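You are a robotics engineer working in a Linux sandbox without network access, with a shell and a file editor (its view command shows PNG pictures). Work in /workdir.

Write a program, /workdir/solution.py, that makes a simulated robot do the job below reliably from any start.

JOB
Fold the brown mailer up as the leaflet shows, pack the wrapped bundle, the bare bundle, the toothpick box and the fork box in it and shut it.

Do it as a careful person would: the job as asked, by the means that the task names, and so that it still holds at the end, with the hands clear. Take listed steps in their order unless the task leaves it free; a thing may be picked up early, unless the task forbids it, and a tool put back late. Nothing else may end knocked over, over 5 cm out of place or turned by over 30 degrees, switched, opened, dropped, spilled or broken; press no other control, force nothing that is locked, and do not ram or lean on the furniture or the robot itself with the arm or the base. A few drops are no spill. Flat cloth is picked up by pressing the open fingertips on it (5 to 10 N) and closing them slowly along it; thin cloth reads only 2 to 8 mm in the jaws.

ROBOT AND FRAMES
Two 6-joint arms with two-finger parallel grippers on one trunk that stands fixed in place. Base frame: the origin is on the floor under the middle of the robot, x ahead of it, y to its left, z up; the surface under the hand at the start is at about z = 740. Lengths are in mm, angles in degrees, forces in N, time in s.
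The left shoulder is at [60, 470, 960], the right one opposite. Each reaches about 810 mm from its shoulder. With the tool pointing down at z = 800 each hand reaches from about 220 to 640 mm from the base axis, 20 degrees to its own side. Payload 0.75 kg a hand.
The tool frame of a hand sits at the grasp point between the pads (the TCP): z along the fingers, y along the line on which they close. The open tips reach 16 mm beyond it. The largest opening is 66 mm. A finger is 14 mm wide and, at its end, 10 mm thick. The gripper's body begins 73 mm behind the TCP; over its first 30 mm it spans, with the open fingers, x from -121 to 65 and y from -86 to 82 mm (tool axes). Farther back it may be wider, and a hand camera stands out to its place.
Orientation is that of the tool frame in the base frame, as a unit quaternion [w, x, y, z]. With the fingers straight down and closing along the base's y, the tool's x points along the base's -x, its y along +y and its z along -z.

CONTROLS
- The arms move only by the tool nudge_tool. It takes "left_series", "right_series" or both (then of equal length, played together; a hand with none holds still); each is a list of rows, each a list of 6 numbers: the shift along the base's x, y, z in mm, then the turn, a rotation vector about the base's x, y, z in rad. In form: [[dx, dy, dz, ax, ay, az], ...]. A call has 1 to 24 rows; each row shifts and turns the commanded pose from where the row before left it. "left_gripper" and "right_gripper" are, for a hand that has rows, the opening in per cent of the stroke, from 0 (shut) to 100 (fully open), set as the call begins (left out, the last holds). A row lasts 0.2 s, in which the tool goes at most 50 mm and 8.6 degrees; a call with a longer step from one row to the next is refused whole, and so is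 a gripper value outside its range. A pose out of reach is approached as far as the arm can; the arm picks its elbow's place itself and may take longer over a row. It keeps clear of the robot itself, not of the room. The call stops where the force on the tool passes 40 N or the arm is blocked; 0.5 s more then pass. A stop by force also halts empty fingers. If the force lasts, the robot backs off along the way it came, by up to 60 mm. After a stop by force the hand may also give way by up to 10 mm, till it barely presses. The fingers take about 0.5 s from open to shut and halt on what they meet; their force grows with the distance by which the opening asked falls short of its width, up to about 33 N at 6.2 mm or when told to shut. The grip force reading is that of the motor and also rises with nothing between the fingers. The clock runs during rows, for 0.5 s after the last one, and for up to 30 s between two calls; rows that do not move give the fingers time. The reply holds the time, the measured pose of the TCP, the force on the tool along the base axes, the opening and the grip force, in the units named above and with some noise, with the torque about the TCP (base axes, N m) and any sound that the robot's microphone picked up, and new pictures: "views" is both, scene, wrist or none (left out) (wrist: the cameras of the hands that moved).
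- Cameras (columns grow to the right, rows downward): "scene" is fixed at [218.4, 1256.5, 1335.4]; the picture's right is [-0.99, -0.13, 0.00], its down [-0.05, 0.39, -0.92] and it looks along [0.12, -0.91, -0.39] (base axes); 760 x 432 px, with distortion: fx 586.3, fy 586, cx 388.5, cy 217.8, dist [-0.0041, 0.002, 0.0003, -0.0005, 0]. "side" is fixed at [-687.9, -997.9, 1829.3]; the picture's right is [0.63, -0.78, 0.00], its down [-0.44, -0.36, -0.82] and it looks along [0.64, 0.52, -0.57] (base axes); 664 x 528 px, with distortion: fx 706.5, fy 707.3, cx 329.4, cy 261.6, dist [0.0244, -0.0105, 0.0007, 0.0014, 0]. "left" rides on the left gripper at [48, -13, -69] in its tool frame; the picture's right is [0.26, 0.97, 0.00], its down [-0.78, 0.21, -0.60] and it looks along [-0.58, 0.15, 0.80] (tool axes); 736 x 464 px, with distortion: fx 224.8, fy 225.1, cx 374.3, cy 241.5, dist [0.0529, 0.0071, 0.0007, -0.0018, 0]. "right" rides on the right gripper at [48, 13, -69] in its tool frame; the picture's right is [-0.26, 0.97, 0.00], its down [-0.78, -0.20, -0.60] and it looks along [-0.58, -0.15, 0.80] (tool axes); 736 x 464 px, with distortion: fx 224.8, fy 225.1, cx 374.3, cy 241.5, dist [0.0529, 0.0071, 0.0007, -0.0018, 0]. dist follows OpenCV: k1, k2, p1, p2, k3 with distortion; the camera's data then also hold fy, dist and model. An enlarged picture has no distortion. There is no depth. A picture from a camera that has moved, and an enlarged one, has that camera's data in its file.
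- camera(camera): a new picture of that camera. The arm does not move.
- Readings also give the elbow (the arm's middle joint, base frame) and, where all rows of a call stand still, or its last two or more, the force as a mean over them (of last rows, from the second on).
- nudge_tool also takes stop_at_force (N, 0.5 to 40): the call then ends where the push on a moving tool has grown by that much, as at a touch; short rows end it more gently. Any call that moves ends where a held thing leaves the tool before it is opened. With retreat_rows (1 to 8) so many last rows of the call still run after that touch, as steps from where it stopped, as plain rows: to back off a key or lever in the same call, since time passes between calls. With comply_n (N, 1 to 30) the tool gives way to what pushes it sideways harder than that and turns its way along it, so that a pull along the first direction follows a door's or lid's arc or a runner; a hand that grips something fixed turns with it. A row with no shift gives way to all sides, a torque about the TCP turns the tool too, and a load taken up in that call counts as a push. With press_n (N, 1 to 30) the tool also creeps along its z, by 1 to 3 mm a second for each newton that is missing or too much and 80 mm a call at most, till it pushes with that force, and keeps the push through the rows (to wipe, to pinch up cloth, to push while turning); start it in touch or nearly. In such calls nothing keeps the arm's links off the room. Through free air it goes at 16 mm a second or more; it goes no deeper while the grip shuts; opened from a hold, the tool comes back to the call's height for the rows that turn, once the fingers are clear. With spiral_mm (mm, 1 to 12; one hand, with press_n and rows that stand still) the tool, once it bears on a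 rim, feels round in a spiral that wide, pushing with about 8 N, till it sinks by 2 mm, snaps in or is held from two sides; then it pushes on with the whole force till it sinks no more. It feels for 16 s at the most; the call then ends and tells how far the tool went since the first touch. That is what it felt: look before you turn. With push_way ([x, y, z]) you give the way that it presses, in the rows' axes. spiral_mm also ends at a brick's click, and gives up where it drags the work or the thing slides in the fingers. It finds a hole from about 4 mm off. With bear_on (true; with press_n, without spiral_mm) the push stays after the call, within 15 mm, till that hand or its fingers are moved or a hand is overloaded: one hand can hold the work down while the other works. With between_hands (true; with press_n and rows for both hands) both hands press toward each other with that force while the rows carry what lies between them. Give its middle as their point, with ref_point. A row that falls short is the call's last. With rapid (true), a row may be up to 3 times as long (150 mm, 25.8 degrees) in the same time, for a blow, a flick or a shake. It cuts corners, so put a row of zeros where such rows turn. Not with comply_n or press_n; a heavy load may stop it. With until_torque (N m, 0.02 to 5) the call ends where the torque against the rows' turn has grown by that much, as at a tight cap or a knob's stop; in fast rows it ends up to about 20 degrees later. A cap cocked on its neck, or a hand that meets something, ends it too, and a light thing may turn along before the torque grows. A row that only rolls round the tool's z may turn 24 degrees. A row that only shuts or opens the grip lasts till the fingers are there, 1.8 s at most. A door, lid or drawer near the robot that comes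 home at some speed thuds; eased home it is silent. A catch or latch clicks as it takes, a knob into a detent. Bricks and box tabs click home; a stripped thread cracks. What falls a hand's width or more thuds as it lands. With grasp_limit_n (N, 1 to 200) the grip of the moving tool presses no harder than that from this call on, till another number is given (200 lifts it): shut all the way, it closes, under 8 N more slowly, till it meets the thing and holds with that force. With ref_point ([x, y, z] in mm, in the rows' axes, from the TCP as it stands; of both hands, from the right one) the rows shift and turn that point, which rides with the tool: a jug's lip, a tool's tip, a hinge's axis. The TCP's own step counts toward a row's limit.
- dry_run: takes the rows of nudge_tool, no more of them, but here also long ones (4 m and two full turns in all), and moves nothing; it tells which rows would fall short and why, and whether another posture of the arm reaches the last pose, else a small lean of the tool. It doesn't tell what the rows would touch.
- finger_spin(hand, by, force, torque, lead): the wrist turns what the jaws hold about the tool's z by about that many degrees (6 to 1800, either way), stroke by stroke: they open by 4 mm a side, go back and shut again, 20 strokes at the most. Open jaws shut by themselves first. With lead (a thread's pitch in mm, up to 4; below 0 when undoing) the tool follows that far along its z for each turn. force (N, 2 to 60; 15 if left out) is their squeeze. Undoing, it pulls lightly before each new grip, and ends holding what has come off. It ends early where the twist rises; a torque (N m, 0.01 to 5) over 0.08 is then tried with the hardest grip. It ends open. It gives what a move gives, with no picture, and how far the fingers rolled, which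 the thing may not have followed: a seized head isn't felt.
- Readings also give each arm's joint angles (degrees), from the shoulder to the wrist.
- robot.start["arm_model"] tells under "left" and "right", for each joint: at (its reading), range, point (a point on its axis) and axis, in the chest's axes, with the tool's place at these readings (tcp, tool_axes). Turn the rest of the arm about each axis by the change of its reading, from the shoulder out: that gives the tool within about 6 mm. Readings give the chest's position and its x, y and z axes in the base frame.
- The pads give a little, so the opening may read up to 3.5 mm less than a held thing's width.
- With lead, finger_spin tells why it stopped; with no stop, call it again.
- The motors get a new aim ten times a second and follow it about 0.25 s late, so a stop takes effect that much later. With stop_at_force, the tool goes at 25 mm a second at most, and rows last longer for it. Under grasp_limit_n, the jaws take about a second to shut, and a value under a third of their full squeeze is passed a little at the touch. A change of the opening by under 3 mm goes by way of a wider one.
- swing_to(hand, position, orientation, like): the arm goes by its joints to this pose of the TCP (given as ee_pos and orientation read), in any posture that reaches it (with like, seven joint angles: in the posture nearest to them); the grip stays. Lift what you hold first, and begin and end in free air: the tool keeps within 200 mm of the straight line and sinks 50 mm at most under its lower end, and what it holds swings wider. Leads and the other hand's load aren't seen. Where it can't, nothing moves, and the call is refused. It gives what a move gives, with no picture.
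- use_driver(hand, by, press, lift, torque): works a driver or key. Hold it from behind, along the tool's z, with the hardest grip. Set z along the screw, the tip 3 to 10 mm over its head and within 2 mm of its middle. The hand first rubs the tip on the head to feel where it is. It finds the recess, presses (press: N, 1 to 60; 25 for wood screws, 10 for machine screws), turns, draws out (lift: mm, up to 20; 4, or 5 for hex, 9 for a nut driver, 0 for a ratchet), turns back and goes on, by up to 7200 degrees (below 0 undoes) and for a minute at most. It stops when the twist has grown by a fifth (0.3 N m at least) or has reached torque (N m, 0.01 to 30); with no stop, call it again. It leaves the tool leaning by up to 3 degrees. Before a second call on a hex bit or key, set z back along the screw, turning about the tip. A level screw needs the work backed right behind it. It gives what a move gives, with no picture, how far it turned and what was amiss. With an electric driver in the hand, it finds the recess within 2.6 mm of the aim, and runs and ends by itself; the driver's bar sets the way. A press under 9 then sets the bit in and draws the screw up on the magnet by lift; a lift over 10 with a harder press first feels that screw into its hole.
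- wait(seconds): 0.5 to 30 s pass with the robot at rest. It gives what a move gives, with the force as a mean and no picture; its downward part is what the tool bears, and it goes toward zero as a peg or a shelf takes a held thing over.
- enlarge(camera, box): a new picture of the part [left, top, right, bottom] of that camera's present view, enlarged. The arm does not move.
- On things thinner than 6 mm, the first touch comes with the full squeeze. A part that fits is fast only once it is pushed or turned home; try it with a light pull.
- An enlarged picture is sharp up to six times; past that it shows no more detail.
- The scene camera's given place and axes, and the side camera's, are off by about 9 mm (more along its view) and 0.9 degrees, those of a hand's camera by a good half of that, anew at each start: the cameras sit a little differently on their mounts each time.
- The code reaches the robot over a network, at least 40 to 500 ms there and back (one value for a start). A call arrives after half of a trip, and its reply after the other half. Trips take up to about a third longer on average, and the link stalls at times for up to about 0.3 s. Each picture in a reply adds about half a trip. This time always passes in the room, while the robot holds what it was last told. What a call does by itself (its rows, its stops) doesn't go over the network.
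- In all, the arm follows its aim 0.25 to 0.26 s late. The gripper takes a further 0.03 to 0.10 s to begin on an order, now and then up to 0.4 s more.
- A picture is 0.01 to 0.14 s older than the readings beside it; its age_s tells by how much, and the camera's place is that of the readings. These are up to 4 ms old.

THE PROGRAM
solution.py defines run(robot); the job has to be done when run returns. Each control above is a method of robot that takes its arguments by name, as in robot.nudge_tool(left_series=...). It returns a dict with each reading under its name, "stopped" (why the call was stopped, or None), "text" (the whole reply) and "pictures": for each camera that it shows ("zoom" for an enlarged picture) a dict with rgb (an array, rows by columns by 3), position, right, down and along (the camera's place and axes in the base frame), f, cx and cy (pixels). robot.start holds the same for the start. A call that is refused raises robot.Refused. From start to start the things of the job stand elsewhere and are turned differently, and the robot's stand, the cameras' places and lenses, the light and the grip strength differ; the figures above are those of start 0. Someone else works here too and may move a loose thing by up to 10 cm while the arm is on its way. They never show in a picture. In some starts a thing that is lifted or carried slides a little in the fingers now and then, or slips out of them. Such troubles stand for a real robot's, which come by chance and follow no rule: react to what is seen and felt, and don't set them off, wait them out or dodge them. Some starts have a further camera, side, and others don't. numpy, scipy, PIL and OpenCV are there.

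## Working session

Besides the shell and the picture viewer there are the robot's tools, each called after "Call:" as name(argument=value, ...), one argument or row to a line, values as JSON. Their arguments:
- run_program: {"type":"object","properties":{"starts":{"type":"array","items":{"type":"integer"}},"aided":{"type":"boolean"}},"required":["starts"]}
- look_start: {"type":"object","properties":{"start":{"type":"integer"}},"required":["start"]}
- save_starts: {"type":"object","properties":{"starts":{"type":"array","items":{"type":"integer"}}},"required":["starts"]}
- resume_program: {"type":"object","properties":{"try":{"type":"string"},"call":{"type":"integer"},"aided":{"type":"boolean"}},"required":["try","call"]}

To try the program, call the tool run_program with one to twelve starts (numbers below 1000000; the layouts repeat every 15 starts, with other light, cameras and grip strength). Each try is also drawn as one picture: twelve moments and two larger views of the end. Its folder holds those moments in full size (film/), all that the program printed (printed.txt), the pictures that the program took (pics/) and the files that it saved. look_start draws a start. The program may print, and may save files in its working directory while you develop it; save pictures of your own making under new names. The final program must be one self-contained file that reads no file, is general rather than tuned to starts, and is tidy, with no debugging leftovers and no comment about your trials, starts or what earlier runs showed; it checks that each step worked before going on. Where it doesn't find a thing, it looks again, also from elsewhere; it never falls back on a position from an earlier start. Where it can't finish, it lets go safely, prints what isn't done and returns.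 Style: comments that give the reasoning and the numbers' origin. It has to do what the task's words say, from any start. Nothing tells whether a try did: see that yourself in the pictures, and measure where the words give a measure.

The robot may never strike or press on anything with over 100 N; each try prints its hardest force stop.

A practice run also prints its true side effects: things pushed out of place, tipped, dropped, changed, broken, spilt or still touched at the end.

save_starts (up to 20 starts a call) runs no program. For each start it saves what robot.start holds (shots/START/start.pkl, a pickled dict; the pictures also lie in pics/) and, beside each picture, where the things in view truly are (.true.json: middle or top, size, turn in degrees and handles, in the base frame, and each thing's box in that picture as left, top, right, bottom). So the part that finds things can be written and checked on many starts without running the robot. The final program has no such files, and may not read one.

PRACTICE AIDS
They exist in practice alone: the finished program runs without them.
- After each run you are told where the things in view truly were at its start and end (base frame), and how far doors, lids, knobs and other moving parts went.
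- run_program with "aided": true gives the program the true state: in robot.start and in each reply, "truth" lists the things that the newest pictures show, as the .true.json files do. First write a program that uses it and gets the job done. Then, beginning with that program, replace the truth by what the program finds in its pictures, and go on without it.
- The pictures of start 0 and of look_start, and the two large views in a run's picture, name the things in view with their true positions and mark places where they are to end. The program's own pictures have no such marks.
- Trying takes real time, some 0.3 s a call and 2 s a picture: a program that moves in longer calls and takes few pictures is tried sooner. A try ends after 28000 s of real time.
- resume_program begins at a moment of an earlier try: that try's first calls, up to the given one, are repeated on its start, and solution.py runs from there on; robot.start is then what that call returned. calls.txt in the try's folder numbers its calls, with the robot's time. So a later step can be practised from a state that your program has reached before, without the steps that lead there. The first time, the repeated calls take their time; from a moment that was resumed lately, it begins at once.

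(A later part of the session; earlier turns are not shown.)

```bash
    x, y = corner[0] + cell * np.arange(columns), corner[1] + cell * np.arange(rows)
    return np.stack(np.meshgrid(x, y, [z]), -1)[:, :, 0]


def peak(score, curve):
    """Per row: where the score is highest, refined by a parabola through the curve, and that score."""
    best = np.clip(score.argmax(1), 1, score.shape[1] - 2)
    rows = np.arange(len(best))
    a, b, c = curve[rows, best - 1], curve[rows, best], curve[rows, best + 1]
    return best + np.clip(0.5 * (a - c) / np.minimum(a - 2 * b + c, -1e-6), -1, 1), score[rows, best]


CARD_TINT = np.array([0.32, 0.035])     # how much warmer and greener than the table the card measures, in any light


def table_tint(view):
    """The bare table's colour in a picture of the flat blank; nothing large there is cooler. Where the table is
    overexposed, its colour is told from the darker card."""
    pixels, depth = view.project(level_grid((270, -450), 8.0, 47, 119, TABLE).reshape(-1, 3))
    pixels = pixels[view.inside(pixels) & (depth > 20)]
    pixels = pixels[sample(view.light, pixels) > view.dark + 0.3]
    if len(pixels) < 50:
        raise Trouble("a picture does not show the table")
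    chroma = np.column_stack([sample(view.warm, pixels), sample(view.green, pixels)])
    excess = chroma[:, 0] - np.percentile(chroma[:, 0], 15)
    table, card = excess < 0.18, excess > 0.28
    if sample(view.clipped, pixels[table]).mean() > 0.3 and card.mean() > 0.1:
        return np.median(chroma[card], 0) - CARD_TINT
    return np.median(chroma[table], 0)
E
cat > src/e_fit.py <<'E'


# ---------------------------------------------------------------------------
# Measuring the mailer finely, by its edges
# ---------------------------------------------------------------------------
def lineage(name):
    """The hinges that move a panel."""
    return [] if name == "floor" else lineage(PANELS[name][0]) + [name]


MOVED_BY = np.array([[hinge in lineage(name) for hinge in HINGES] for name in NAMES])


def cast(poses, origin, rays):
    """For rays from one origin: the first panel hit (-1: none), and at what multiple of the ray."""
    first = np.full(rays.shape[:-1], -1)
    reach = np.full(rays.shape[:-1], np.inf)
    for k, name in enumerate(NAMES):
        T = poses[name]
        o, d = (origin - T[:3, 3]) @ T[:3, :3], rays @ T[:3, :3]
        t = -o[2] / np.where(np.abs(d[..., 2]) < 1e-9, 1e-9, d[..., 2])
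        hit = (t > 0) & (t < reach) & (panel_at(o + t[..., None] * d) == k)
        first[hit], reach[hit] = k, t[hit]
    return first, reach


def outline_points(view, poses):
    """Rim points that the model shows against something other than card: panel, place, pixel, outward way."""
    panel = RIM[:, 0].astype(int)
    T = np.array([poses[name] for name in NAMES])[panel]
    mid = np.einsum("nij,nj->ni", T[:, :3, :2], RIM[:, 1:3]) + T[:, :3, 3]
    out = np.einsum("nij,nj->ni", T[:, :3, :2], RIM[:, 3:5])
    face = T[:, :3, 2]
    eye = view.pose[:3, 3]
    # The plane through the eye and the edge touches the card at whichever face lies farther out.
    across = np.cross(np.cross(face, out), mid - eye)
    across *= np.sign((across * out).sum(1, keepdims=True)) / np.linalg.norm(across, axis=1, keepdims=True)
    points = mid + face * np.sign((across * face).sum(1, keepdims=True)) * CARD / 2
    pixels, depth = view.project(points)
    way = (across @ view.pose[:3, :3])[:, :2]
    way /= np.linalg.norm(way, axis=1, keepdims=True) + 1e-9
    # No other panel may hide the point, nor show within 6 px beyond it.
    _, reach = cast(poses, eye, mid - 0.7 * out - eye)
    behind, _ = cast(poses, eye, view.rays(np.stack([pixels + way * 3, pixels + way * 6])))
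    keep = (depth > 25) & view.inside(pixels, 4) & (reach > 1 - 2.5 / np.maximum(depth, 1)) & (behind < 0).all(0)
    return panel[keep], points[keep], pixels[keep], way[keep]


def find_outline(view, pixels, way, span):
    """Along each normal: the offset (px) of the step from warm card to paler ground, and 1 where there is such a step,
    0 where there is none, -1 where the robot hides the place. A step has to be over half of the card's own warmth."""
    offsets = np.arange(-span - 5, span + 6)
    where = pixels[:, None] + way[:, None] * offsets[None, :, None]
    warm, light = sample(view.warm, where), sample(view.light, where)
    n = len(offsets) - 10

    def band(values, first):
        return sum(values[:, first + k:first + k + n] for k in range(3)) / 3
    drop = band(warm, 1) - band(warm, 7)
    lit = np.minimum(band(light, 0), band(light, 8)) > view.dark
    slope = warm[:, 4:4 + n] - warm[:, 6:6 + n]
    offset, height = peak(np.where(lit & (drop > 0.18), slope, 0) * (1 - 0.5 * (offsets[5:-5] / span) ** 2), slope)
    hidden = ~lit[:, max(0, span - 3):span + 4].any(1) & (height <= 0.04)
    return offset - span, np.where(hidden, -1.0, height > 0.04)


def pull_of(view, points, way):
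    """Pixels gained along `way` per mm that each point moves, in the camera's axes; and the points in those axes."""
    c = apply(inv(view.pose), points)
    return np.column_stack([way, -(way * c[:, :2]).sum(1) / c[:, 2]]) * view.K[0, 0] / c[:, 2:], c


class Fit:
    """Fits the mailer's frame, its creases and the cameras' poses to the edges in some pictures, by Gauss-Newton steps.

    Each unknown is tied to its first value by a standard deviation; a crease without one stays as given. The edges are
    sought anew within each of the `spans` (px), from wide to narrow.
    """

    def __init__(self, views, frame, angles, frame_sd, angle_sd, camera_sd, spans):
        self.views, self.frame, self.angles = views, frame, dict(angles)
        first = [frame, np.array([angles.get(name, 0.0) for name in HINGES])] + [view.pose for view in views]
        sd = np.concatenate([frame_sd, [angle_sd.get(name, 0) for name in HINGES], *camera_sd])
        stiffness = 1 / np.maximum(sd, 1e-5) ** 2
        for span in spans:
            found = [self.measure(view, span) for view in views]
            for _ in range(3):
                J, miss, weight = self.linearise(found, span)
                now = np.array([self.angles.get(name, 0.0) for name in HINGES])
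                drift = np.concatenate([untwist(inv(first[0]) @ self.frame), now - first[1]]
                                       + [untwist(inv(T) @ view.pose) for T, view in zip(first[2:], views)])
                self.evidence = J.T @ (J * weight[:, None])
                # Wide searches find many wrong edges, so they count for less against the first values.
                tie = stiffness * max(1.0, span / 3) ** 2
                step = np.linalg.solve(self.evidence + np.diag(tie), J.T @ (weight * miss) - tie * drift)
                self.frame = self.frame @ twist(step[:6])
                self.angles = dict(zip(HINGES, now + step[6:6 + len(HINGES)]))
                for k, view in enumerate(views):
                    view.pose = view.pose @ twist(step[6 + len(HINGES) + 6 * k:])
        self.matched = weight > 0.4     # the edge points that the fitted model meets within 0.7 px

    def measure(self, view, span):
        poses = panel_poses(self.frame, self.angles)
        panel, points, pixels, way = outline_points(view, poses)
        offset, weight = find_outline(view, pixels, way, span)
        seen = weight >= 0
        T = np.array([inv(poses[name]) for name in NAMES])[panel]
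        flat = np.einsum("nij,nj->ni", T[:, :3, :3], points) + T[:, :3, 3]
        return panel[seen], flat[seen], (pixels + way * offset[:, None])[seen], way[seen], weight[seen]

    def linearise(self, found, span):
        """How each edge point's pixel moves with the unknowns, how far it misses, and its robust weight."""
        poses = panel_poses(self.frame, self.angles)
        stack = np.array([poses[name] for name in NAMES])
        pivots = np.array([apply(poses[name], [*PANELS[name][1], 0]) for name in HINGES])
        axes = np.array([poses[name][:3, :3] @ np.cross([*PANELS[name][2], 0], EZ) for name in HINGES])
        blocks, misses, weights = [], [], []
        for k, (view, (panel, flat, target, way, weight)) in enumerate(zip(self.views, found)):
            points = np.einsum("nij,nj->ni", stack[panel, :3, :3], flat) + stack[panel, :3, 3]
            miss = ((target - view.project(points)[0]) * way).sum(1)
            pull, c = pull_of(view, points, way)
            world = pull @ view.pose[:3, :3].T
            J = np.zeros((len(panel), 6 + len(HINGES) + 6 * len(self.views)))
            J[:, :3] = world @ self.frame[:3, :3]
            J[:, 3:6] = np.cross(points - self.frame[:3, 3], world) @ self.frame[:3, :3]
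            lever = np.cross(points[:, None] - pivots, world[:, None])
            J[:, 6:6 + len(HINGES)] = np.radians((lever * axes).sum(2)) * MOVED_BY[panel]
            J[:, 6 + len(HINGES) + 6 * k:][:, :6] = np.column_stack([-pull, -np.cross(c, pull)])
            blocks.append(J)
            misses.append(miss)
            weights.append(weight / (1 + (miss / (0.3 * span)) ** 2) ** 2)
        return np.concatenate(blocks), np.concatenate(misses), np.concatenate(weights)
E
cat > src/e_shape.py <<'E'


# ---------------------------------------------------------------------------
# Finding the mailer roughly, by its silhouette
# ---------------------------------------------------------------------------
def find_blank(view):
    """The flat blank's rough frame, as seen from the view's pose, and the share of the picture that agrees.
    The template is the blank with a 25 mm margin of bare table."""
    cell, corner = 5.0, np.array([-50.0, -550.0])
    pixels, depth = view.project(level_grid(corner, cell, 200, 220, TABLE))
    warm = sample(view.warm, pixels) - table_tint(view)[0]
    seen = view.inside(pixels) & (depth > 20) & (sample(view.light, pixels) > view.dark)
    card = (np.where((warm > 0.22) & (warm < 0.65), 1, -1) * seen).astype(np.float32)
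    around = np.stack(np.meshgrid(*[cell * np.arange(-62, 63)] * 2), -1)
    best = (-np.inf,)
    for yaw in np.arange(-45.0, 46, 3):
        shape = (panel_at(around @ rot(EZ, yaw)[:2, :2]) >= 0).astype(np.uint8)
        template = (2.0 * shape - cv2.dilate(shape, np.ones((11, 11), np.uint8))).astype(np.float32)
        _, score, _, at = cv2.minMaxLoc(cv2.matchTemplate(card, template, cv2.TM_CCORR))
        if score > best[0]:
            shown = (np.abs(template) * seen[at[1]:at[1] + 125, at[0]:at[0] + 125]).sum()
            best = (score, on_table(*(corner + cell * (np.array(at) + 62)), yaw), score / max(shown, 2000))
    return best[1], best[2]


def dense_outline(name):
    """A panel's outline with a point every 25 mm, so that it still projects well when part is behind the camera."""
    corners = np.array(PANELS[name][3], float)
    points = [a + s * (b - a) for a, b in zip(corners, np.roll(corners, -1, 0))
              for s in steps(0, 1, 25 / np.linalg.norm(b - a))]
    return np.column_stack([points, np.zeros(len(points))])


OUTLINES = {name: dense_outline(name) for name in NAMES}


def varied(state, name, by):
    """A state (frame on the table, angles) with one thing changed. Beside the creases the angles hold "rock", the
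    floor's tilt about the back crease. "lift" raises the floor while the back wall stays on the table."""
    frame, angles = state
    if name in ("x", "y", "yaw"):
        return frame @ pose(rot(EZ, by * (name == "yaw")), (by * (name == "x"), by * (name == "y"), 0)), angles
    return frame, {**angles, **{part: angles[part] + by for part in (("rock", "back") if name == "lift" else (name,))}}


def possible(state, name):
    angles = state[1]
    in_range = -2 <= angles.get("rock" if name == "lift" else name, 0) <= 140
    return in_range and angles["rock"] <= max(angles["back"], 0) + 5


class Silhouette:
    """Compares the mailer's shape with the card-coloured areas of some pictures, at half size."""

    def __init__(self, views, frame):
        self.views, self.maps = views, []
        for view in views:
            warm, green = view.warm[::2, ::2] - view.tint[0], view.green[::2, ::2] - view.tint[1]
            # The card tints its own shadow, the more the deeper that is; the robot is darker than any shaded table.
            light = view.light[::2, ::2] - view.bright
            least = np.interp(light, (-1.3, -1.0, -0.8, -0.5), (0.45, 0.36, 0.27, 0.19))
            card = (warm > least) & (warm < 0.8) & (np.abs(green - 0.02) < 0.09)
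            ground = (warm < least - 0.03) & (light > -0.88)
            mm_per_pixel = 2 * np.linalg.norm(view.pose[:3, 3] - frame[:3, 3]) / view.K[0, 0]
            self.maps.append((card.astype(np.float32) - ground, mm_per_pixel))

    def masks(self, state):
        poses = panel_poses(tilted(state[0], state[1]["rock"]), state[1])
        points = np.concatenate([apply(poses[name], OUTLINES[name]) for name in NAMES])
        ends = np.cumsum([len(OUTLINES[name]) for name in NAMES])[:-1]
        for view, (card, _) in zip(self.views, self.maps):
            mask = np.zeros(card.shape, np.uint8)
            for outline in np.split(np.clip(view.project(points)[0] * 4, -30000, 30000).astype(np.int32), ends):
                cv2.fillPoly(mask, [outline], 1, shift=3)
            yield mask

    def score(self, state):
        """The area of card that the shape covers, less that of other things (mm^2)."""
        return sum(card[mask > 0].sum() * size ** 2 for mask, (card, size) in zip(self.masks(state), self.maps))

    def misfit(self, state):
        """The share of a 20 mm band on either side of the shape's outline that has the wrong colour."""
        wrong = seen = 0.0
        for mask, (card, size) in zip(self.masks(state), self.maps):
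            inward, outward = (cv2.distanceTransform(area, cv2.DIST_L2, 3) for area in (mask, 1 - mask))
            depth = (inward - outward) * size
            band = (np.abs(depth) > 4) & (np.abs(depth) < 20)
            wrong += (card * depth < 0)[band].sum() * size ** 2
            seen += (card != 0)[band].sum() * size ** 2
        return wrong / seen if seen > 3000 else 1.0

    def search(self, state, ranges):
        """Scans one unknown after another, ever more finely. A change must gain 25 mm^2 for each mm or degree,
        so what no picture shows stays as expected."""
        change = dict.fromkeys(ranges, 0.0)
        for scale in (1, 0.6, 0.25, 0.08):
            for name, reach in ranges.items():
                tries = [by for by in np.arange(-6, 7) / 6 * scale * reach
                         if by == 0 or possible(varied(state, name, by), name)]
                by = max(tries, key=lambda by: self.score(varied(state, name, by)) - 25 * abs(change[name] + by))
                state, change[name] = varied(state, name, by), change[name] + by
        return state


def find_mailer(views, states, loose):
    """The mailer's state and its misfit, from some likely states, the likeliest first; `loose` names the creases that
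    may differ from them. The search widens, up to a shift of 120 mm, only while the fit is poor."""
    shape = Silhouette(views, states[0][0])

    def search(state, reach, wide):
        creases = {"lift" if name == "back" and state[1]["rock"] > 4 else name: 30 for name in loose}
        place = {"x": reach, "y": reach, "yaw": reach / 3}
        return shape.search(state, {**place, **creases} if wide else {**creases, **place})
    best = search(states[0], 18, False)
    for reach, wide, enough in ((18, False, 0.015), (60, True, 0.03), (120, True, 0.06)):
        if shape.misfit(best) > enough:
            others = [search(state, reach, wide) for state in (states + [best] if wide else states[1:])]
            best = max([best] + others, key=lambda state: shape.score(state) + 600 * (state is best))
    frame, angles = best
    rocked = angles["rock"] > 4
    frame_sd = spread(4, (0.1, 3, 1.5)) if rocked else spread((4, 4, 0.3), (0.1, 0.3, 1.5))
    # Standing long walls give a little whenever something on them is folded.
    angle_sd = {name: 5.0 if name in loose else 3.0 if name in ("front", "back") and angles[name] > 10 else 1.0
                for name in HINGES}
    # A hand's wide camera is as unsure as its calibrated arm; the enlarged scene camera never moves.
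    camera_sd = [spread(1.5, 0.25 if view.K[0, 0] < 400 else 0.03) for view in views]
    fit = Fit(views, tilted(frame, angles["rock"]), angles, frame_sd, angle_sd, camera_sd, (8, 5, 3, 3))
    rock = np.degrees(np.arcsin(-fit.frame[2, 0])) * rocked
    frame = fit.frame @ inv(tilted(np.eye(4), rock))
    state = on_table(*frame[:2, 3], yaw_of(frame)), {**fit.angles, "rock": rock}
    return state, shape.misfit(state)
E
cat > src/e_things.py <<'E'


# ---------------------------------------------------------------------------
# The four things. Each is modelled as a painted cuboid; its frame has x along it and the origin in its middle.
# ---------------------------------------------------------------------------
# Colours as (warm, green) above the table's, read from hand pictures, and the share to which blur may pale them.
# Table, brown (card) and blue (furniture) are there so that they are not taken for a thing's colour.
COLOURS = {"table": (0.01, 0.005, 0), "brown": (0.58, 0.03, 0.36), "blue": (-1.4, -0.1, 0.25),
           "white": (-0.1, -0.035, 0.9), "purple": (-0.06, -0.22, 0.7), "bamboo": (0.52, 0.115, 0.5),
           "red": (0.86, -0.44, 0.6), "green": (-0.24, 0.36, 0.5), "yellow": (1.3, 0.45, 0.37)}
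LABEL = len(COLOURS)        # the number of a printed label's colour: anything but that of its box


class Thing:
    """`hand` looks for it first. `mark` is its most telling colour, which on a bundle covers `mark_span` along x."""

    def __init__(self, name, hand, size, body, mark, mark_span=None, dot=None):
        self.name, self.hand, self.size = name, hand, np.array(size, float)
        self.body, self.mark = list(COLOURS).index(body), list(COLOURS).index(mark)
        self.mark_span, self.dot = mark_span, dot

    def paint(self, points):
        """The colour numbers of points on the surface. The boxes bear a label inside a 4.5 mm rim."""
        x, y, z = points.T
        colour = np.full(len(points), self.body)
        top = z > self.size[2] / 2 - 0.01
        if self.mark_span:
            colour[(x > self.mark_span[0]) & (x < self.mark_span[1])] = self.mark
        else:
            colour[top & (np.abs(points[:, :2]) < self.size[:2] / 2 - 4.5).all(1)] = LABEL
        if self.dot:
            colour[top & (np.hypot(x - self.dot, y) < 7.7)] = list(COLOURS).index("brown")
        return colour

    def hits(self, T, eye, rays):
        """Which rays meet the thing at the pose T, and the colours there."""
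        o, d = (eye - T[:3, 3]) @ T[:3, :3], rays @ T[:3, :3] + 1e-9
        middle, half = -o / d, np.abs(self.size / 2 / d)
        enter = (middle - half).max(1)
        hit = (enter < (middle + half).min(1)) & (enter > 0)
        return hit, self.paint(o + enter[hit, None] * d[hit])

    def edges(self, T, room=0.0):
        """Points along its four long edges, that far outside it."""
        return apply(T, np.array(list(product(np.linspace(-1, 1, 9), (-1, 1), (-1, 1)))) * (self.size / 2 + room))


# In the order of packing. Sizes and markings are measured on rectified pictures.
THINGS = [Thing("wrapped bundle", "left", (240, 26, 20), "white", "purple", (-121, -79), dot=-46.5),
          Thing("bare bundle", "right", (205, 25, 20), "bamboo", "red", (5, 35)),
          Thing("toothpick box", "left", (72, 40, 20), "green", "green"),
          Thing("fork box", "right", (98, 40, 20), "yellow", "yellow")]


def colour_shares(view, pixels):
    """For each pixel, how likely each colour is; all zero where it is too dark to tell. Grain scatters a colour by
    about 0.05."""
    chroma = np.stack([sample(view.warm, pixels), sample(view.green, pixels)], -1) - view.tint
    # What is overexposed looks cooler than it is, and nothing that bright is cooler than white.
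    chroma[..., 0] = np.where(sample(view.clipped, pixels) > 0.5, np.maximum(chroma[..., 0], -0.08), chroma[..., 0])
    full, palest = np.hsplit(np.array(list(COLOURS.values()), np.float32), [2])
    nearest = np.clip(chroma @ full.T / (full ** 2).sum(1), palest[:, 0], 1)[..., None] * full
    odds = (1 + ((chroma[..., None, :] - nearest) ** 2).sum(-1) / 0.05 ** 2) ** -3
    return odds / odds.sum(-1, keepdims=True) * (sample(view.light, pixels) > view.dark - 0.3)[..., None]


class Match:
    """Scores poses of a thing, within `room` of some first ones, by the pixels that they would explain in a picture."""
    NEUTRAL = 0.4       # the share of the right colour at which a pixel speaks neither for a pose nor against it

    def __init__(self, thing, view, poses, room):
        pixels, depth = view.project(np.concatenate([thing.edges(T, room) for T in poses]))
        mask = np.zeros(view.size[::-1], np.uint8)
        if (depth > 10).any():
            cv2.fillConvexPoly(mask, cv2.convexHull(np.clip(pixels[depth > 10], -9999, 9999).astype(np.int32)), 1)
        pixels = np.argwhere(mask)[:, ::-1].astype(float)
        # A sample of the pixels is as good as all of them, and keeps the search under a second.
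        pixels = pixels[np.random.default_rng(0).permutation(len(pixels))[:9000]]
        share = colour_shares(view, pixels)
        lit = share.sum(1) > 0
        self.thing, self.eye, self.rays = thing, view.pose[:3, 3], view.rays(pixels[lit])
        self.share = np.column_stack([share, self.NEUTRAL - 0.5 * share[:, thing.mark]])[lit]

    def score(self, T):
        """The markings are small and fix the place along the thing, so they count double."""
        hit, colour = self.thing.hits(T, self.eye, self.rays)
        return ((self.share[hit, colour] - self.NEUTRAL) * np.where(colour == self.thing.body, 1, 2)).sum()

    def quality(self, T, marks=True):
        """How far the body has its colour, or the markings theirs, whichever is less: near 0 for a wrong pose."""
        hit, colour = self.thing.hits(T, self.eye, self.rays)
        agrees = self.share[hit, colour] / self.share[hit, :LABEL].max(1)
        body = colour == self.thing.body
        groups = [agrees[body], agrees[~body]] if marks and self.thing.mark_span else [agrees[body]]
        return min(group.mean() if len(group) > 12 else 0.0 for group in groups)

    def refine(self, T, moves):
        """The best pose within the span of these first moves (rows of shift and turn in the thing's frame)."""
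        simplex = np.vstack([np.zeros(len(moves)), np.eye(len(moves))])
        for scale in (1.0, 0.4):
            best = minimize(lambda x: -self.score(T @ twist(scale * x @ moves)), simplex[0], method="Nelder-Mead",
                            options={"initial_simplex": simplex, "xatol": 0.05, "fatol": np.inf})
            T = T @ twist(scale * best.x @ moves)
        return T


LYING = np.diag(spread(6, 5))[[0, 1, 5]]            # how a thing can move on a level
IN_JAWS = np.diag(spread(4, 3))[[0, 1, 2, 4]]       # and between the pads


def find_thing(thing, view, level, guess=None):
    """The thing's pose, lying flat on that level, and the quality of its match. The search starts at the guess, then
    at the three largest patches of its mark's colour within the arms' reach."""
    cell, corner = 2.5, np.array([220.0, -640.0])
    pixels, depth = view.project(level_grid(corner, cell, 220, 512, level + thing.size[2]))
    marked = (colour_shares(view, pixels)[..., thing.mark] > 0.5) & view.inside(pixels) & (depth > 20)
    patches = cv2.dilate(marked.astype(np.uint8), np.ones((5, 5), np.uint8))
    _, _, stats, middles = cv2.connectedComponentsWithStats(patches)
    firsts = [] if guess is None else [guess]
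    for k in 1 + np.argsort(-stats[1:, cv2.CC_STAT_AREA])[:3]:
        centre = np.append(corner + cell * middles[k], level + thing.size[2] / 2)
        turns = [pose(rot(EZ, yaw), centre) @ pose(p=-np.mean(thing.mark_span or 0) * EX) for yaw in range(0, 360, 5)]
        firsts.append(max(turns, key=Match(thing, view, turns, 0).score))
    best = (None, 0.0)
    for T in firsts:
        match = Match(thing, view, [T], 16)
        T = match.refine(T, LYING)
        best = max(best, (T, match.quality(T)), key=lambda found: found[1])
        if best[1] > 0.75:
            break
    return best
E
cat > src/f_arm.py <<'E'


# ---------------------------------------------------------------------------
# Moving the arms
# ---------------------------------------------------------------------------
# A joint comes to rest behind its command. These figures, in degrees for each joint, are a least-squares fit of
# readings against commands.
SAG = np.array([0, 0.2, 0.083, 0.3, 0.18, 0])               # per N m of the arm's own weight
DRAG = np.array([0.17, 0.62, 0.0, 0.15, 0.28, 0.18])        # friction, against the way the joint last turned
LOAD_DRAG = np.array([0, 0.08, 0.15, 0, 0, 0])              # more friction per N m
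GIVE = 1 / np.array([2.4, 4.6, 4.0, 0.9, 1.4, 0.3])         # per N m from outside
NO_PUSH = np.zeros(3)


class Arm:
    """Turns wanted true poses into commanded ones, and readings into true poses."""

    def __init__(self, start, hand):
        self.name = hand
        self.chain = Chain(start, hand)
        self.offset = np.zeros(6)        # the true joint angles less their readings
        view = View(start["pictures"][hand])
        self.tint = table_tint(view)
        self.given_mount = inv(read_pose(start, hand)) @ view.given
        self.mount = self.given_mount    # the camera in the tool frame
        self.trim = np.zeros(6)          # what is learnt of the lag beyond the fitted figures
        self.out_of_step = False         # whether the robot's commanded pose may differ from `sent`
        self.update(start)
        self.rebase()

    def update(self, reply):
        self.joints = self.chain.inverse(read_pose(reply, self.name), reply[self.name + "_joint angles"][5] < 0)
        self.opening = reply[self.name + "_opening"]

    @property
    def pose(self):
        """Where the tool truly is."""
        return self.chain.forward(self.joints + self.offset)

    @property
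    def goal(self):
        """Where it was last asked to be."""
        return self.chain.forward(self.aim + self.offset)

    def weight_torque(self, q):
        """N m at each joint, from rough link masses (kg) of an arm of this size."""
        T, axes, points = self.chain.frames(q)
        elbow, wrist = points[2], points[3]
        links = ((0.8, 0.69 * elbow + 0.31 * points[0], 2), (0.32, 0.65 * elbow + 0.35 * wrist, 3),
                 (0.41, 0.15 * elbow + 0.85 * wrist, 4), (0.72, apply(T, [-8, 0, -100]), 6))
        torque = np.zeros(6)
        for mass, centre, carried_by in links:
            torque[:carried_by] += (np.cross(centre - points, -0.00981 * mass * EZ) * axes).sum(1)[:carried_by]
        return torque

    def command(self, q):
        """The commanded pose under which the arm rests at these readings with the present push."""
        load = self.weight_torque(q)
        T, axes, points = self.chain.frames(q)
        effort = (np.cross(tip_of(T) - points, self.push / 1000) * axes).sum(1)
        friction = self.heading * (DRAG + LOAD_DRAG * np.abs(load - effort))
        return self.chain.forward(q - SAG * load + GIVE * effort + friction + self.trim)

    def rebase(self, pushing=False):
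        """At the start and after a stop the robot is told to stay just where it is. A call that ends on a row
        out of reach leaves it pushing, with a command that can only be found again in free air."""
        self.aim = self.joints.copy()    # the readings that the last row asked for
        if pushing:
            self.out_of_step = True
        else:
            self.heading = np.zeros(6)   # -1..1: which way each joint last turned
            self.push = NO_PUSH          # the force that the fingertips are to put on what they touch
        self.sent = self.command(self.aim)

    def learn(self):
        """In free air, what the arm misses its aim by is lag. Only a part is taken over, since friction varies."""
        if self.out_of_step:
            self.sent, self.out_of_step = self.command(self.joints), False
        else:
            self.trim += 0.6 * np.clip(self.aim - self.joints, -0.6, 0.6)

    def row(self, joints, push):
        """The row that brings the arm to these true joint angles, pushing there with that force."""
        q = joints - self.offset
        self.heading = np.clip(self.heading + (q - self.aim) / 0.15, -1, 1)
        self.aim, self.push = q, push
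        before, self.sent = self.sent, self.command(q)
        return [*(self.sent[:3, 3] - before[:3, 3]), *logm(self.sent[:3, :3] @ before[:3, :3].T)]


class Rig:
    """Both arms, moved together along paths of true poses."""

    def __init__(self, robot):
        self.robot = robot
        self.arms = {hand: Arm(robot.start, hand) for hand in HANDS}
        self.clicks = 0                  # how many the microphone has picked up

    def take(self, reply):
        self.clicks += sum(line.count("click") for line in reply["text"].split("\n") if line.startswith("heard"))
        for arm in self.arms.values():
            arm.update(reply)
        KEEP(self, reply)

    def plan(self, paths, speed):
        """For each hand the (joints, push) of every row. A row lasts 0.2 s and changes a push by 3 N at most."""
        plan = {hand: [(arm.aim + arm.offset, arm.push)] for hand, arm in self.arms.items()}
        for k in range(max(map(len, paths.values()), default=1)):
            legs, rows = {}, 1
            for hand, arm in self.arms.items():
                a, pushed = b, push = plan[hand][-1]
                if k < len(paths.get(hand, ())):
                    T, push = paths[hand][k] if isinstance(paths[hand][k], tuple) else (paths[hand][k], NO_PUSH)
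                    if arm.chain.margin(T) < 0:
                        raise Trouble(f"the {hand} arm does not reach far enough")
                    b = arm.chain.inverse(T)
                legs[hand] = a, b, pushed, push
                rows = max(rows, arm.chain.length(a, b) / (0.2 * speed), np.linalg.norm(push - pushed) / 3)
            for hand, (a, b, pushed, push) in legs.items():
                plan[hand] += [(self.arms[hand].chain.between(a, b, s), pushed + s * (push - pushed))
                               for s in steps(0, 1, 1 / (rows - 0.05))]
        return {hand: rows[1:] for hand, rows in plan.items()}

    def move(self, paths, speed=120.0, grip=None, free=(), pause=0):
        """Runs each hand to a pose, or a (pose, push), or through a list of them; the k-th ones are reached together.

        `grip` holds openings in mm, `free` names hands that end in free air, and `pause` adds rows that stand still.
        """
        plan = self.plan({hand: path if isinstance(path, list) else [path] for hand, path in paths.items()}, speed)
        PLAN(self, plan, speed, grip)
        aims, rows = list(zip(*(plan[hand] for hand in HANDS))), []
        for both in aims + aims[-1:] * pause:
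            row = np.array([self.arms[hand].row(*aim) for hand, aim in zip(HANDS, both)])
            # Where joints turn back, the allowance for friction can carry a row past its limits (50 mm, 0.15 rad).
            parts = int((np.linalg.norm(row.reshape(2, 2, 3), axis=2) / (49, 0.147)).max()) + 1
            rows += [row / parts] * parts
        grips = {hand + "_gripper": float(np.clip(100 * mm / OPEN, 0, 100)) for hand, mm in (grip or {}).items()}
        for first in range(0, len(rows), 24):
            series = {hand + "_series": np.array(rows[first:first + 24])[:, k].tolist() for k, hand in enumerate(HANDS)}
            reply = self.robot.nudge_tool(**series, **(grips if first == 0 else {}))
            self.take(reply)
            TRACE(self, HANDS)
            if reply["stopped"] or "hand out of reach" in reply["text"]:
                for arm in self.arms.values():
                    arm.rebase(pushing=not reply["stopped"])
                raise Halt(reply["stopped"] or "an arm fell short")
        for hand in free:
            self.arms[hand].learn()

    def lean_on(self, paths, **options):
        """A move under a push, taken up again after a stop: the joints' friction can lift the reading to the robot's
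        40 N, and card that slides along a finger can pass for a held thing that leaves it. Pictures check the result."""
        for _ in range(3):
            try:
                return self.move(paths, **options)
            except Halt:
                continue

    def wait(self, seconds):
        for part in np.diff([*range(0, seconds, 30), seconds]):
            self.take(self.robot.wait(seconds=float(part)))

    def set_grip(self, hand, mm):
        """The fingers take up to a second, delays included; rows that stand still give them that time."""
        self.move({}, grip={hand: mm}, pause=3)

    def back_off(self, hand, mm):
        """The pose that far back along the fingers."""
        return self.arms[hand].goal @ pose(p=(0, 0, -mm))
E
cat > src/g_calib.py <<'E'


# ---------------------------------------------------------------------------
# Calibration. The fingers show where a hand camera sits on the tool, and the flat blank shows where the camera is.
# ---------------------------------------------------------------------------
MOUNT_SD = spread((3, 3, 6), 0.35)      # the description's "good half" of 9 mm and 0.9 degrees, most along the view
OFFSET_SD = np.array([1.0, 1.5, 1.5, 2.5, 2.5, 2.5])      # degrees for each joint; together the description's 2 to 6


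def finger_edges():
    """Points on the outline of the open fingers' last 36 mm (tool frame), the outline's way there, and the way out.
    The tapers are measured on hand pictures."""
    rows = []
    for s in (1, -1):
        for u in np.arange(3.0, 36, 3):
            rows += [[(8.3 + 0.2 * u, s * (OPEN / 2 + 2.3 + 0.434 * u), 16 - u), (0.2, s * 0.434, -1), (1, s * 0.3, 0.3)],
                     [(-1.5 - 0.361 * u, s * (OPEN / 2 + 0.099 * u), 16 - u), (-0.361, s * 0.099, -1), (-1, -s, 0)]]
        rows += [[(x, s * OPEN / 2, 16), (1, 0, 0), (0, -s, 1)] for x in (1.0, 3.4, 5.8)]
    return np.array(rows).transpose(1, 0, 2)


def fit_mount(views, given):
    """Where a hand camera sits in the tool frame, from its open black fingers, and that fit's information.
    None if the fingers are not made out. In the median of the pictures they stay and the background fades."""
    points, along, outward = finger_edges()
    view = views[0]
    grey = np.median([v.rgb.astype(np.float32).mean(2) for v in views], 0).astype(np.float32)

    def fit(x):
        for span in (26, 16, 8, 4, 3):
            pixels, on, out = view.project(np.stack([points, points + along, points + outward]), given @ twist(x))[0]
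            way = (on - pixels)[:, ::-1] * [1, -1]
            way *= (np.sign(((out - pixels) * way).sum(1)) / np.hypot(*way.T))[:, None]
            profile = sample(grey, pixels[:, None] + way[:, None] * np.arange(-span - 3, span + 4)[None, :, None])
            slope = profile[:, 4:-2] - profile[:, 2:-4]
            offset, height = peak(slope * (profile[:, 6:] > 1.6 * profile[:, :-6]), slope)
            target, seen = pixels + way * (offset - span)[:, None], height > 12

            def misses(x):
                miss = ((view.project(points, given @ twist(x))[0] - target) * way).sum(1)
                return np.concatenate([miss * seen / max(0.7, span / 6), x / MOUNT_SD])
            result = least_squares(misses, x, loss="cauchy", x_scale=MOUNT_SD)
            x = result.x
        return (seen & (np.abs(result.fun[:-6]) < 1.5)).mean(), given @ twist(x), result.jac.T @ result.jac
    # So near the lens, a few millimetres shift the outline farther than the widest span; hence many first guesses.
    firsts = [MOUNT_SD * (*shift, 0, 0, 0) for shift in product((0, -2, 2), repeat=3)]
    share, mount, information = max(map(fit, firsts), key=lambda found: found[0])
    LOG("mount", share, untwist(inv(given) @ mount) * ([1] * 3 + [57] * 3))
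    return (mount, information) if share > 0.6 else None


def sight_blank(view):
    """A camera's pose in the flat blank's frame and the information on it, or None if the blank is not clear."""
    frame, agreement = find_blank(view)
    if agreement < 0.5:
        return None
    fit = Fit([view], frame, {}, spread(0, 0), {}, [spread(20, 4)], (20, 14, 10, 6, 4, 3, 3))
    if fit.matched.sum() < 60 or fit.matched.mean() < 0.6:
        return None
    return inv(frame) @ view.pose, fit.evidence[-6:, -6:]


def calibrate(arms, sightings, mounts, frame):
    """Sets the arms' joint offsets and camera mounts. Returns the blank's frame, and how many standard deviations each
    sighting misses by. A sighting is (hand, joint readings, camera pose in the blank's frame, information)."""
    # The joints' play lets a camera lie about 0.7 mm and 0.12 degrees off any rigid model.
    play = np.diag(spread(0.7, 0.12) ** 2)
    roots = [np.linalg.cholesky(np.linalg.inv(np.linalg.inv(information + 1e-4 * np.linalg.inv(play)) + play)).T
             for *_, information in sightings]

    def unpack(x):
        hands = {hand: (x[12 * k:][:6], mounts[hand][0] @ twist(x[12 * k + 6:])) for k, hand in enumerate(HANDS)}
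        return hands, frame @ twist([*x[24:26], 0, 0, 0, x[26]])

    def misses(x):
        hands, blank = unpack(x)
        out = [root @ untwist(inv(blank @ seen) @ arms[hand].chain.forward(q + hands[hand][0]) @ hands[hand][1])
               for root, (hand, q, seen, _) in zip(roots, sightings)]
        for k, hand in enumerate(HANDS):
            out += [x[12 * k:][:6] / OFFSET_SD, np.linalg.cholesky(mounts[hand][1]).T @ x[12 * k + 6:][:6]]
        return np.concatenate(out)
    result = least_squares(misses, np.zeros(27), loss="soft_l1", f_scale=2.0, x_scale="jac")
    hands, blank = unpack(result.x)
    for hand in HANDS:
        arms[hand].offset, arms[hand].mount = hands[hand]
    return blank, np.linalg.norm(result.fun[:6 * len(sightings)].reshape(-1, 6), axis=1)
E
grep -n 'def PLAN' -A28 src/x_geom.py | cut -c1-200
```

```text
36:def PLAN(rig,plan,speed,grip):
37-    if not CHECK[0] or getattr(rig,'frame',None) is None: return
38-    poses=panel_poses(tilted(rig.frame,rig.angles.get("rock",0)),{**rig.angles,**TRUE}); worst={}; n=len(plan['left'])
39-    moving=[h for h in HANDS if np.abs(plan[h][-1][0]-rig.arms[h].aim-rig.arms[h].offset).max()>0.5]
40-    if not moving: return
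41-    for i in range(n):
42-        C={h:cloud(h,rig.arms[h].chain,plan[h][i][0],(grip or {}).get(h,rig.arms[h].opening)) for h in HANDS}
43-        for h in moving:
44-            for k,P in C[h].items():
45-                found=[]
46-                if k[:3] not in ("pad","fin") or (speed>=100 and i>=2): found.append((*card_gap(P,poses),6))
47-                if k[:3] not in ('pad','fin'): found.append((P[:,2].min()-TABLE,'table',25))
48-                found.append((np.maximum(P[:,0]-160,P[:,2]-838).min(),'stand',8))
49-                found.append((np.maximum(np.maximum(640-P[:,0],P[:,1]+80),P[:,2]-980).min(),'leaflet',10))
50-                for d,name,lim in found:
51-                    key='%s %s/%s'%(h[0].upper(),k.strip('+-'),name)
52-                    if d<lim and d<worst.get(key,(99,))[0]: worst[key]=(d,i)
53-        if i%2==0:
54-            d=cKDTree(np.concatenate(list(C['left'].values()))[::2]).query(np.concatenate(list(C['right'].values()))[::2],distance_upper_bound=40)[0].min()
55-            if d<25 and d<worst.get('hands',(99,))[0]: worst['hands']=(d,i)
56-    if worst:
57-        import sys
58-        f=sys._getframe(2); LOG('  NEAR %s:%s:%d'%((f.f_back or f).f_code.co_name,f.f_code.co_name,f.f_lineno),'#%d'%(rig.robot.n+1),'; '.join('%s %.0f@%d/%d'%(k,d,i,n) for k,(d,i) in worst.items()
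```

```bash
cd /workdir; ls; wc -l src/*.py; cat build.sh; cat exp/full.py
```

```text
__pycache__
bak
build.sh
exp
pics
runs
shots
solution.py
src
start0
tmp
   139 src/a_math.py
    82 src/b_kin.py
   106 src/c_mailer.py
    89 src/d_view.py
   132 src/e_fit.py
   131 src/e_shape.py
   131 src/e_things.py
   169 src/f_arm.py
    86 src/g_calib.py
   190 src/h_job.py
   164 src/i_walls.py
   121 src/j_sides.py
   141 src/k_pack.py
   195 src/l_lid.py
    30 src/m_main.py
    58 src/x_geom.py
   119 src/y_debug.py
  2083 total
#!/bin/sh
# usage: build.sh exp/eNN.py
cd /workdir; cat src/[a-y]_*.py "$@" > solution.py; python3 -m py_compile solution.py


def go(robot):
    j=Job(Counting(robot)); JOB.append(j); QUIET[0]=1; CHECK[0]=0
    j.prepare(); j.fold(); j.fill(); j.close()
    LOG('END',*[THING_ERR(j,t,None) for t in THINGS],'real %.0f'%(time.time()-_T0))
```

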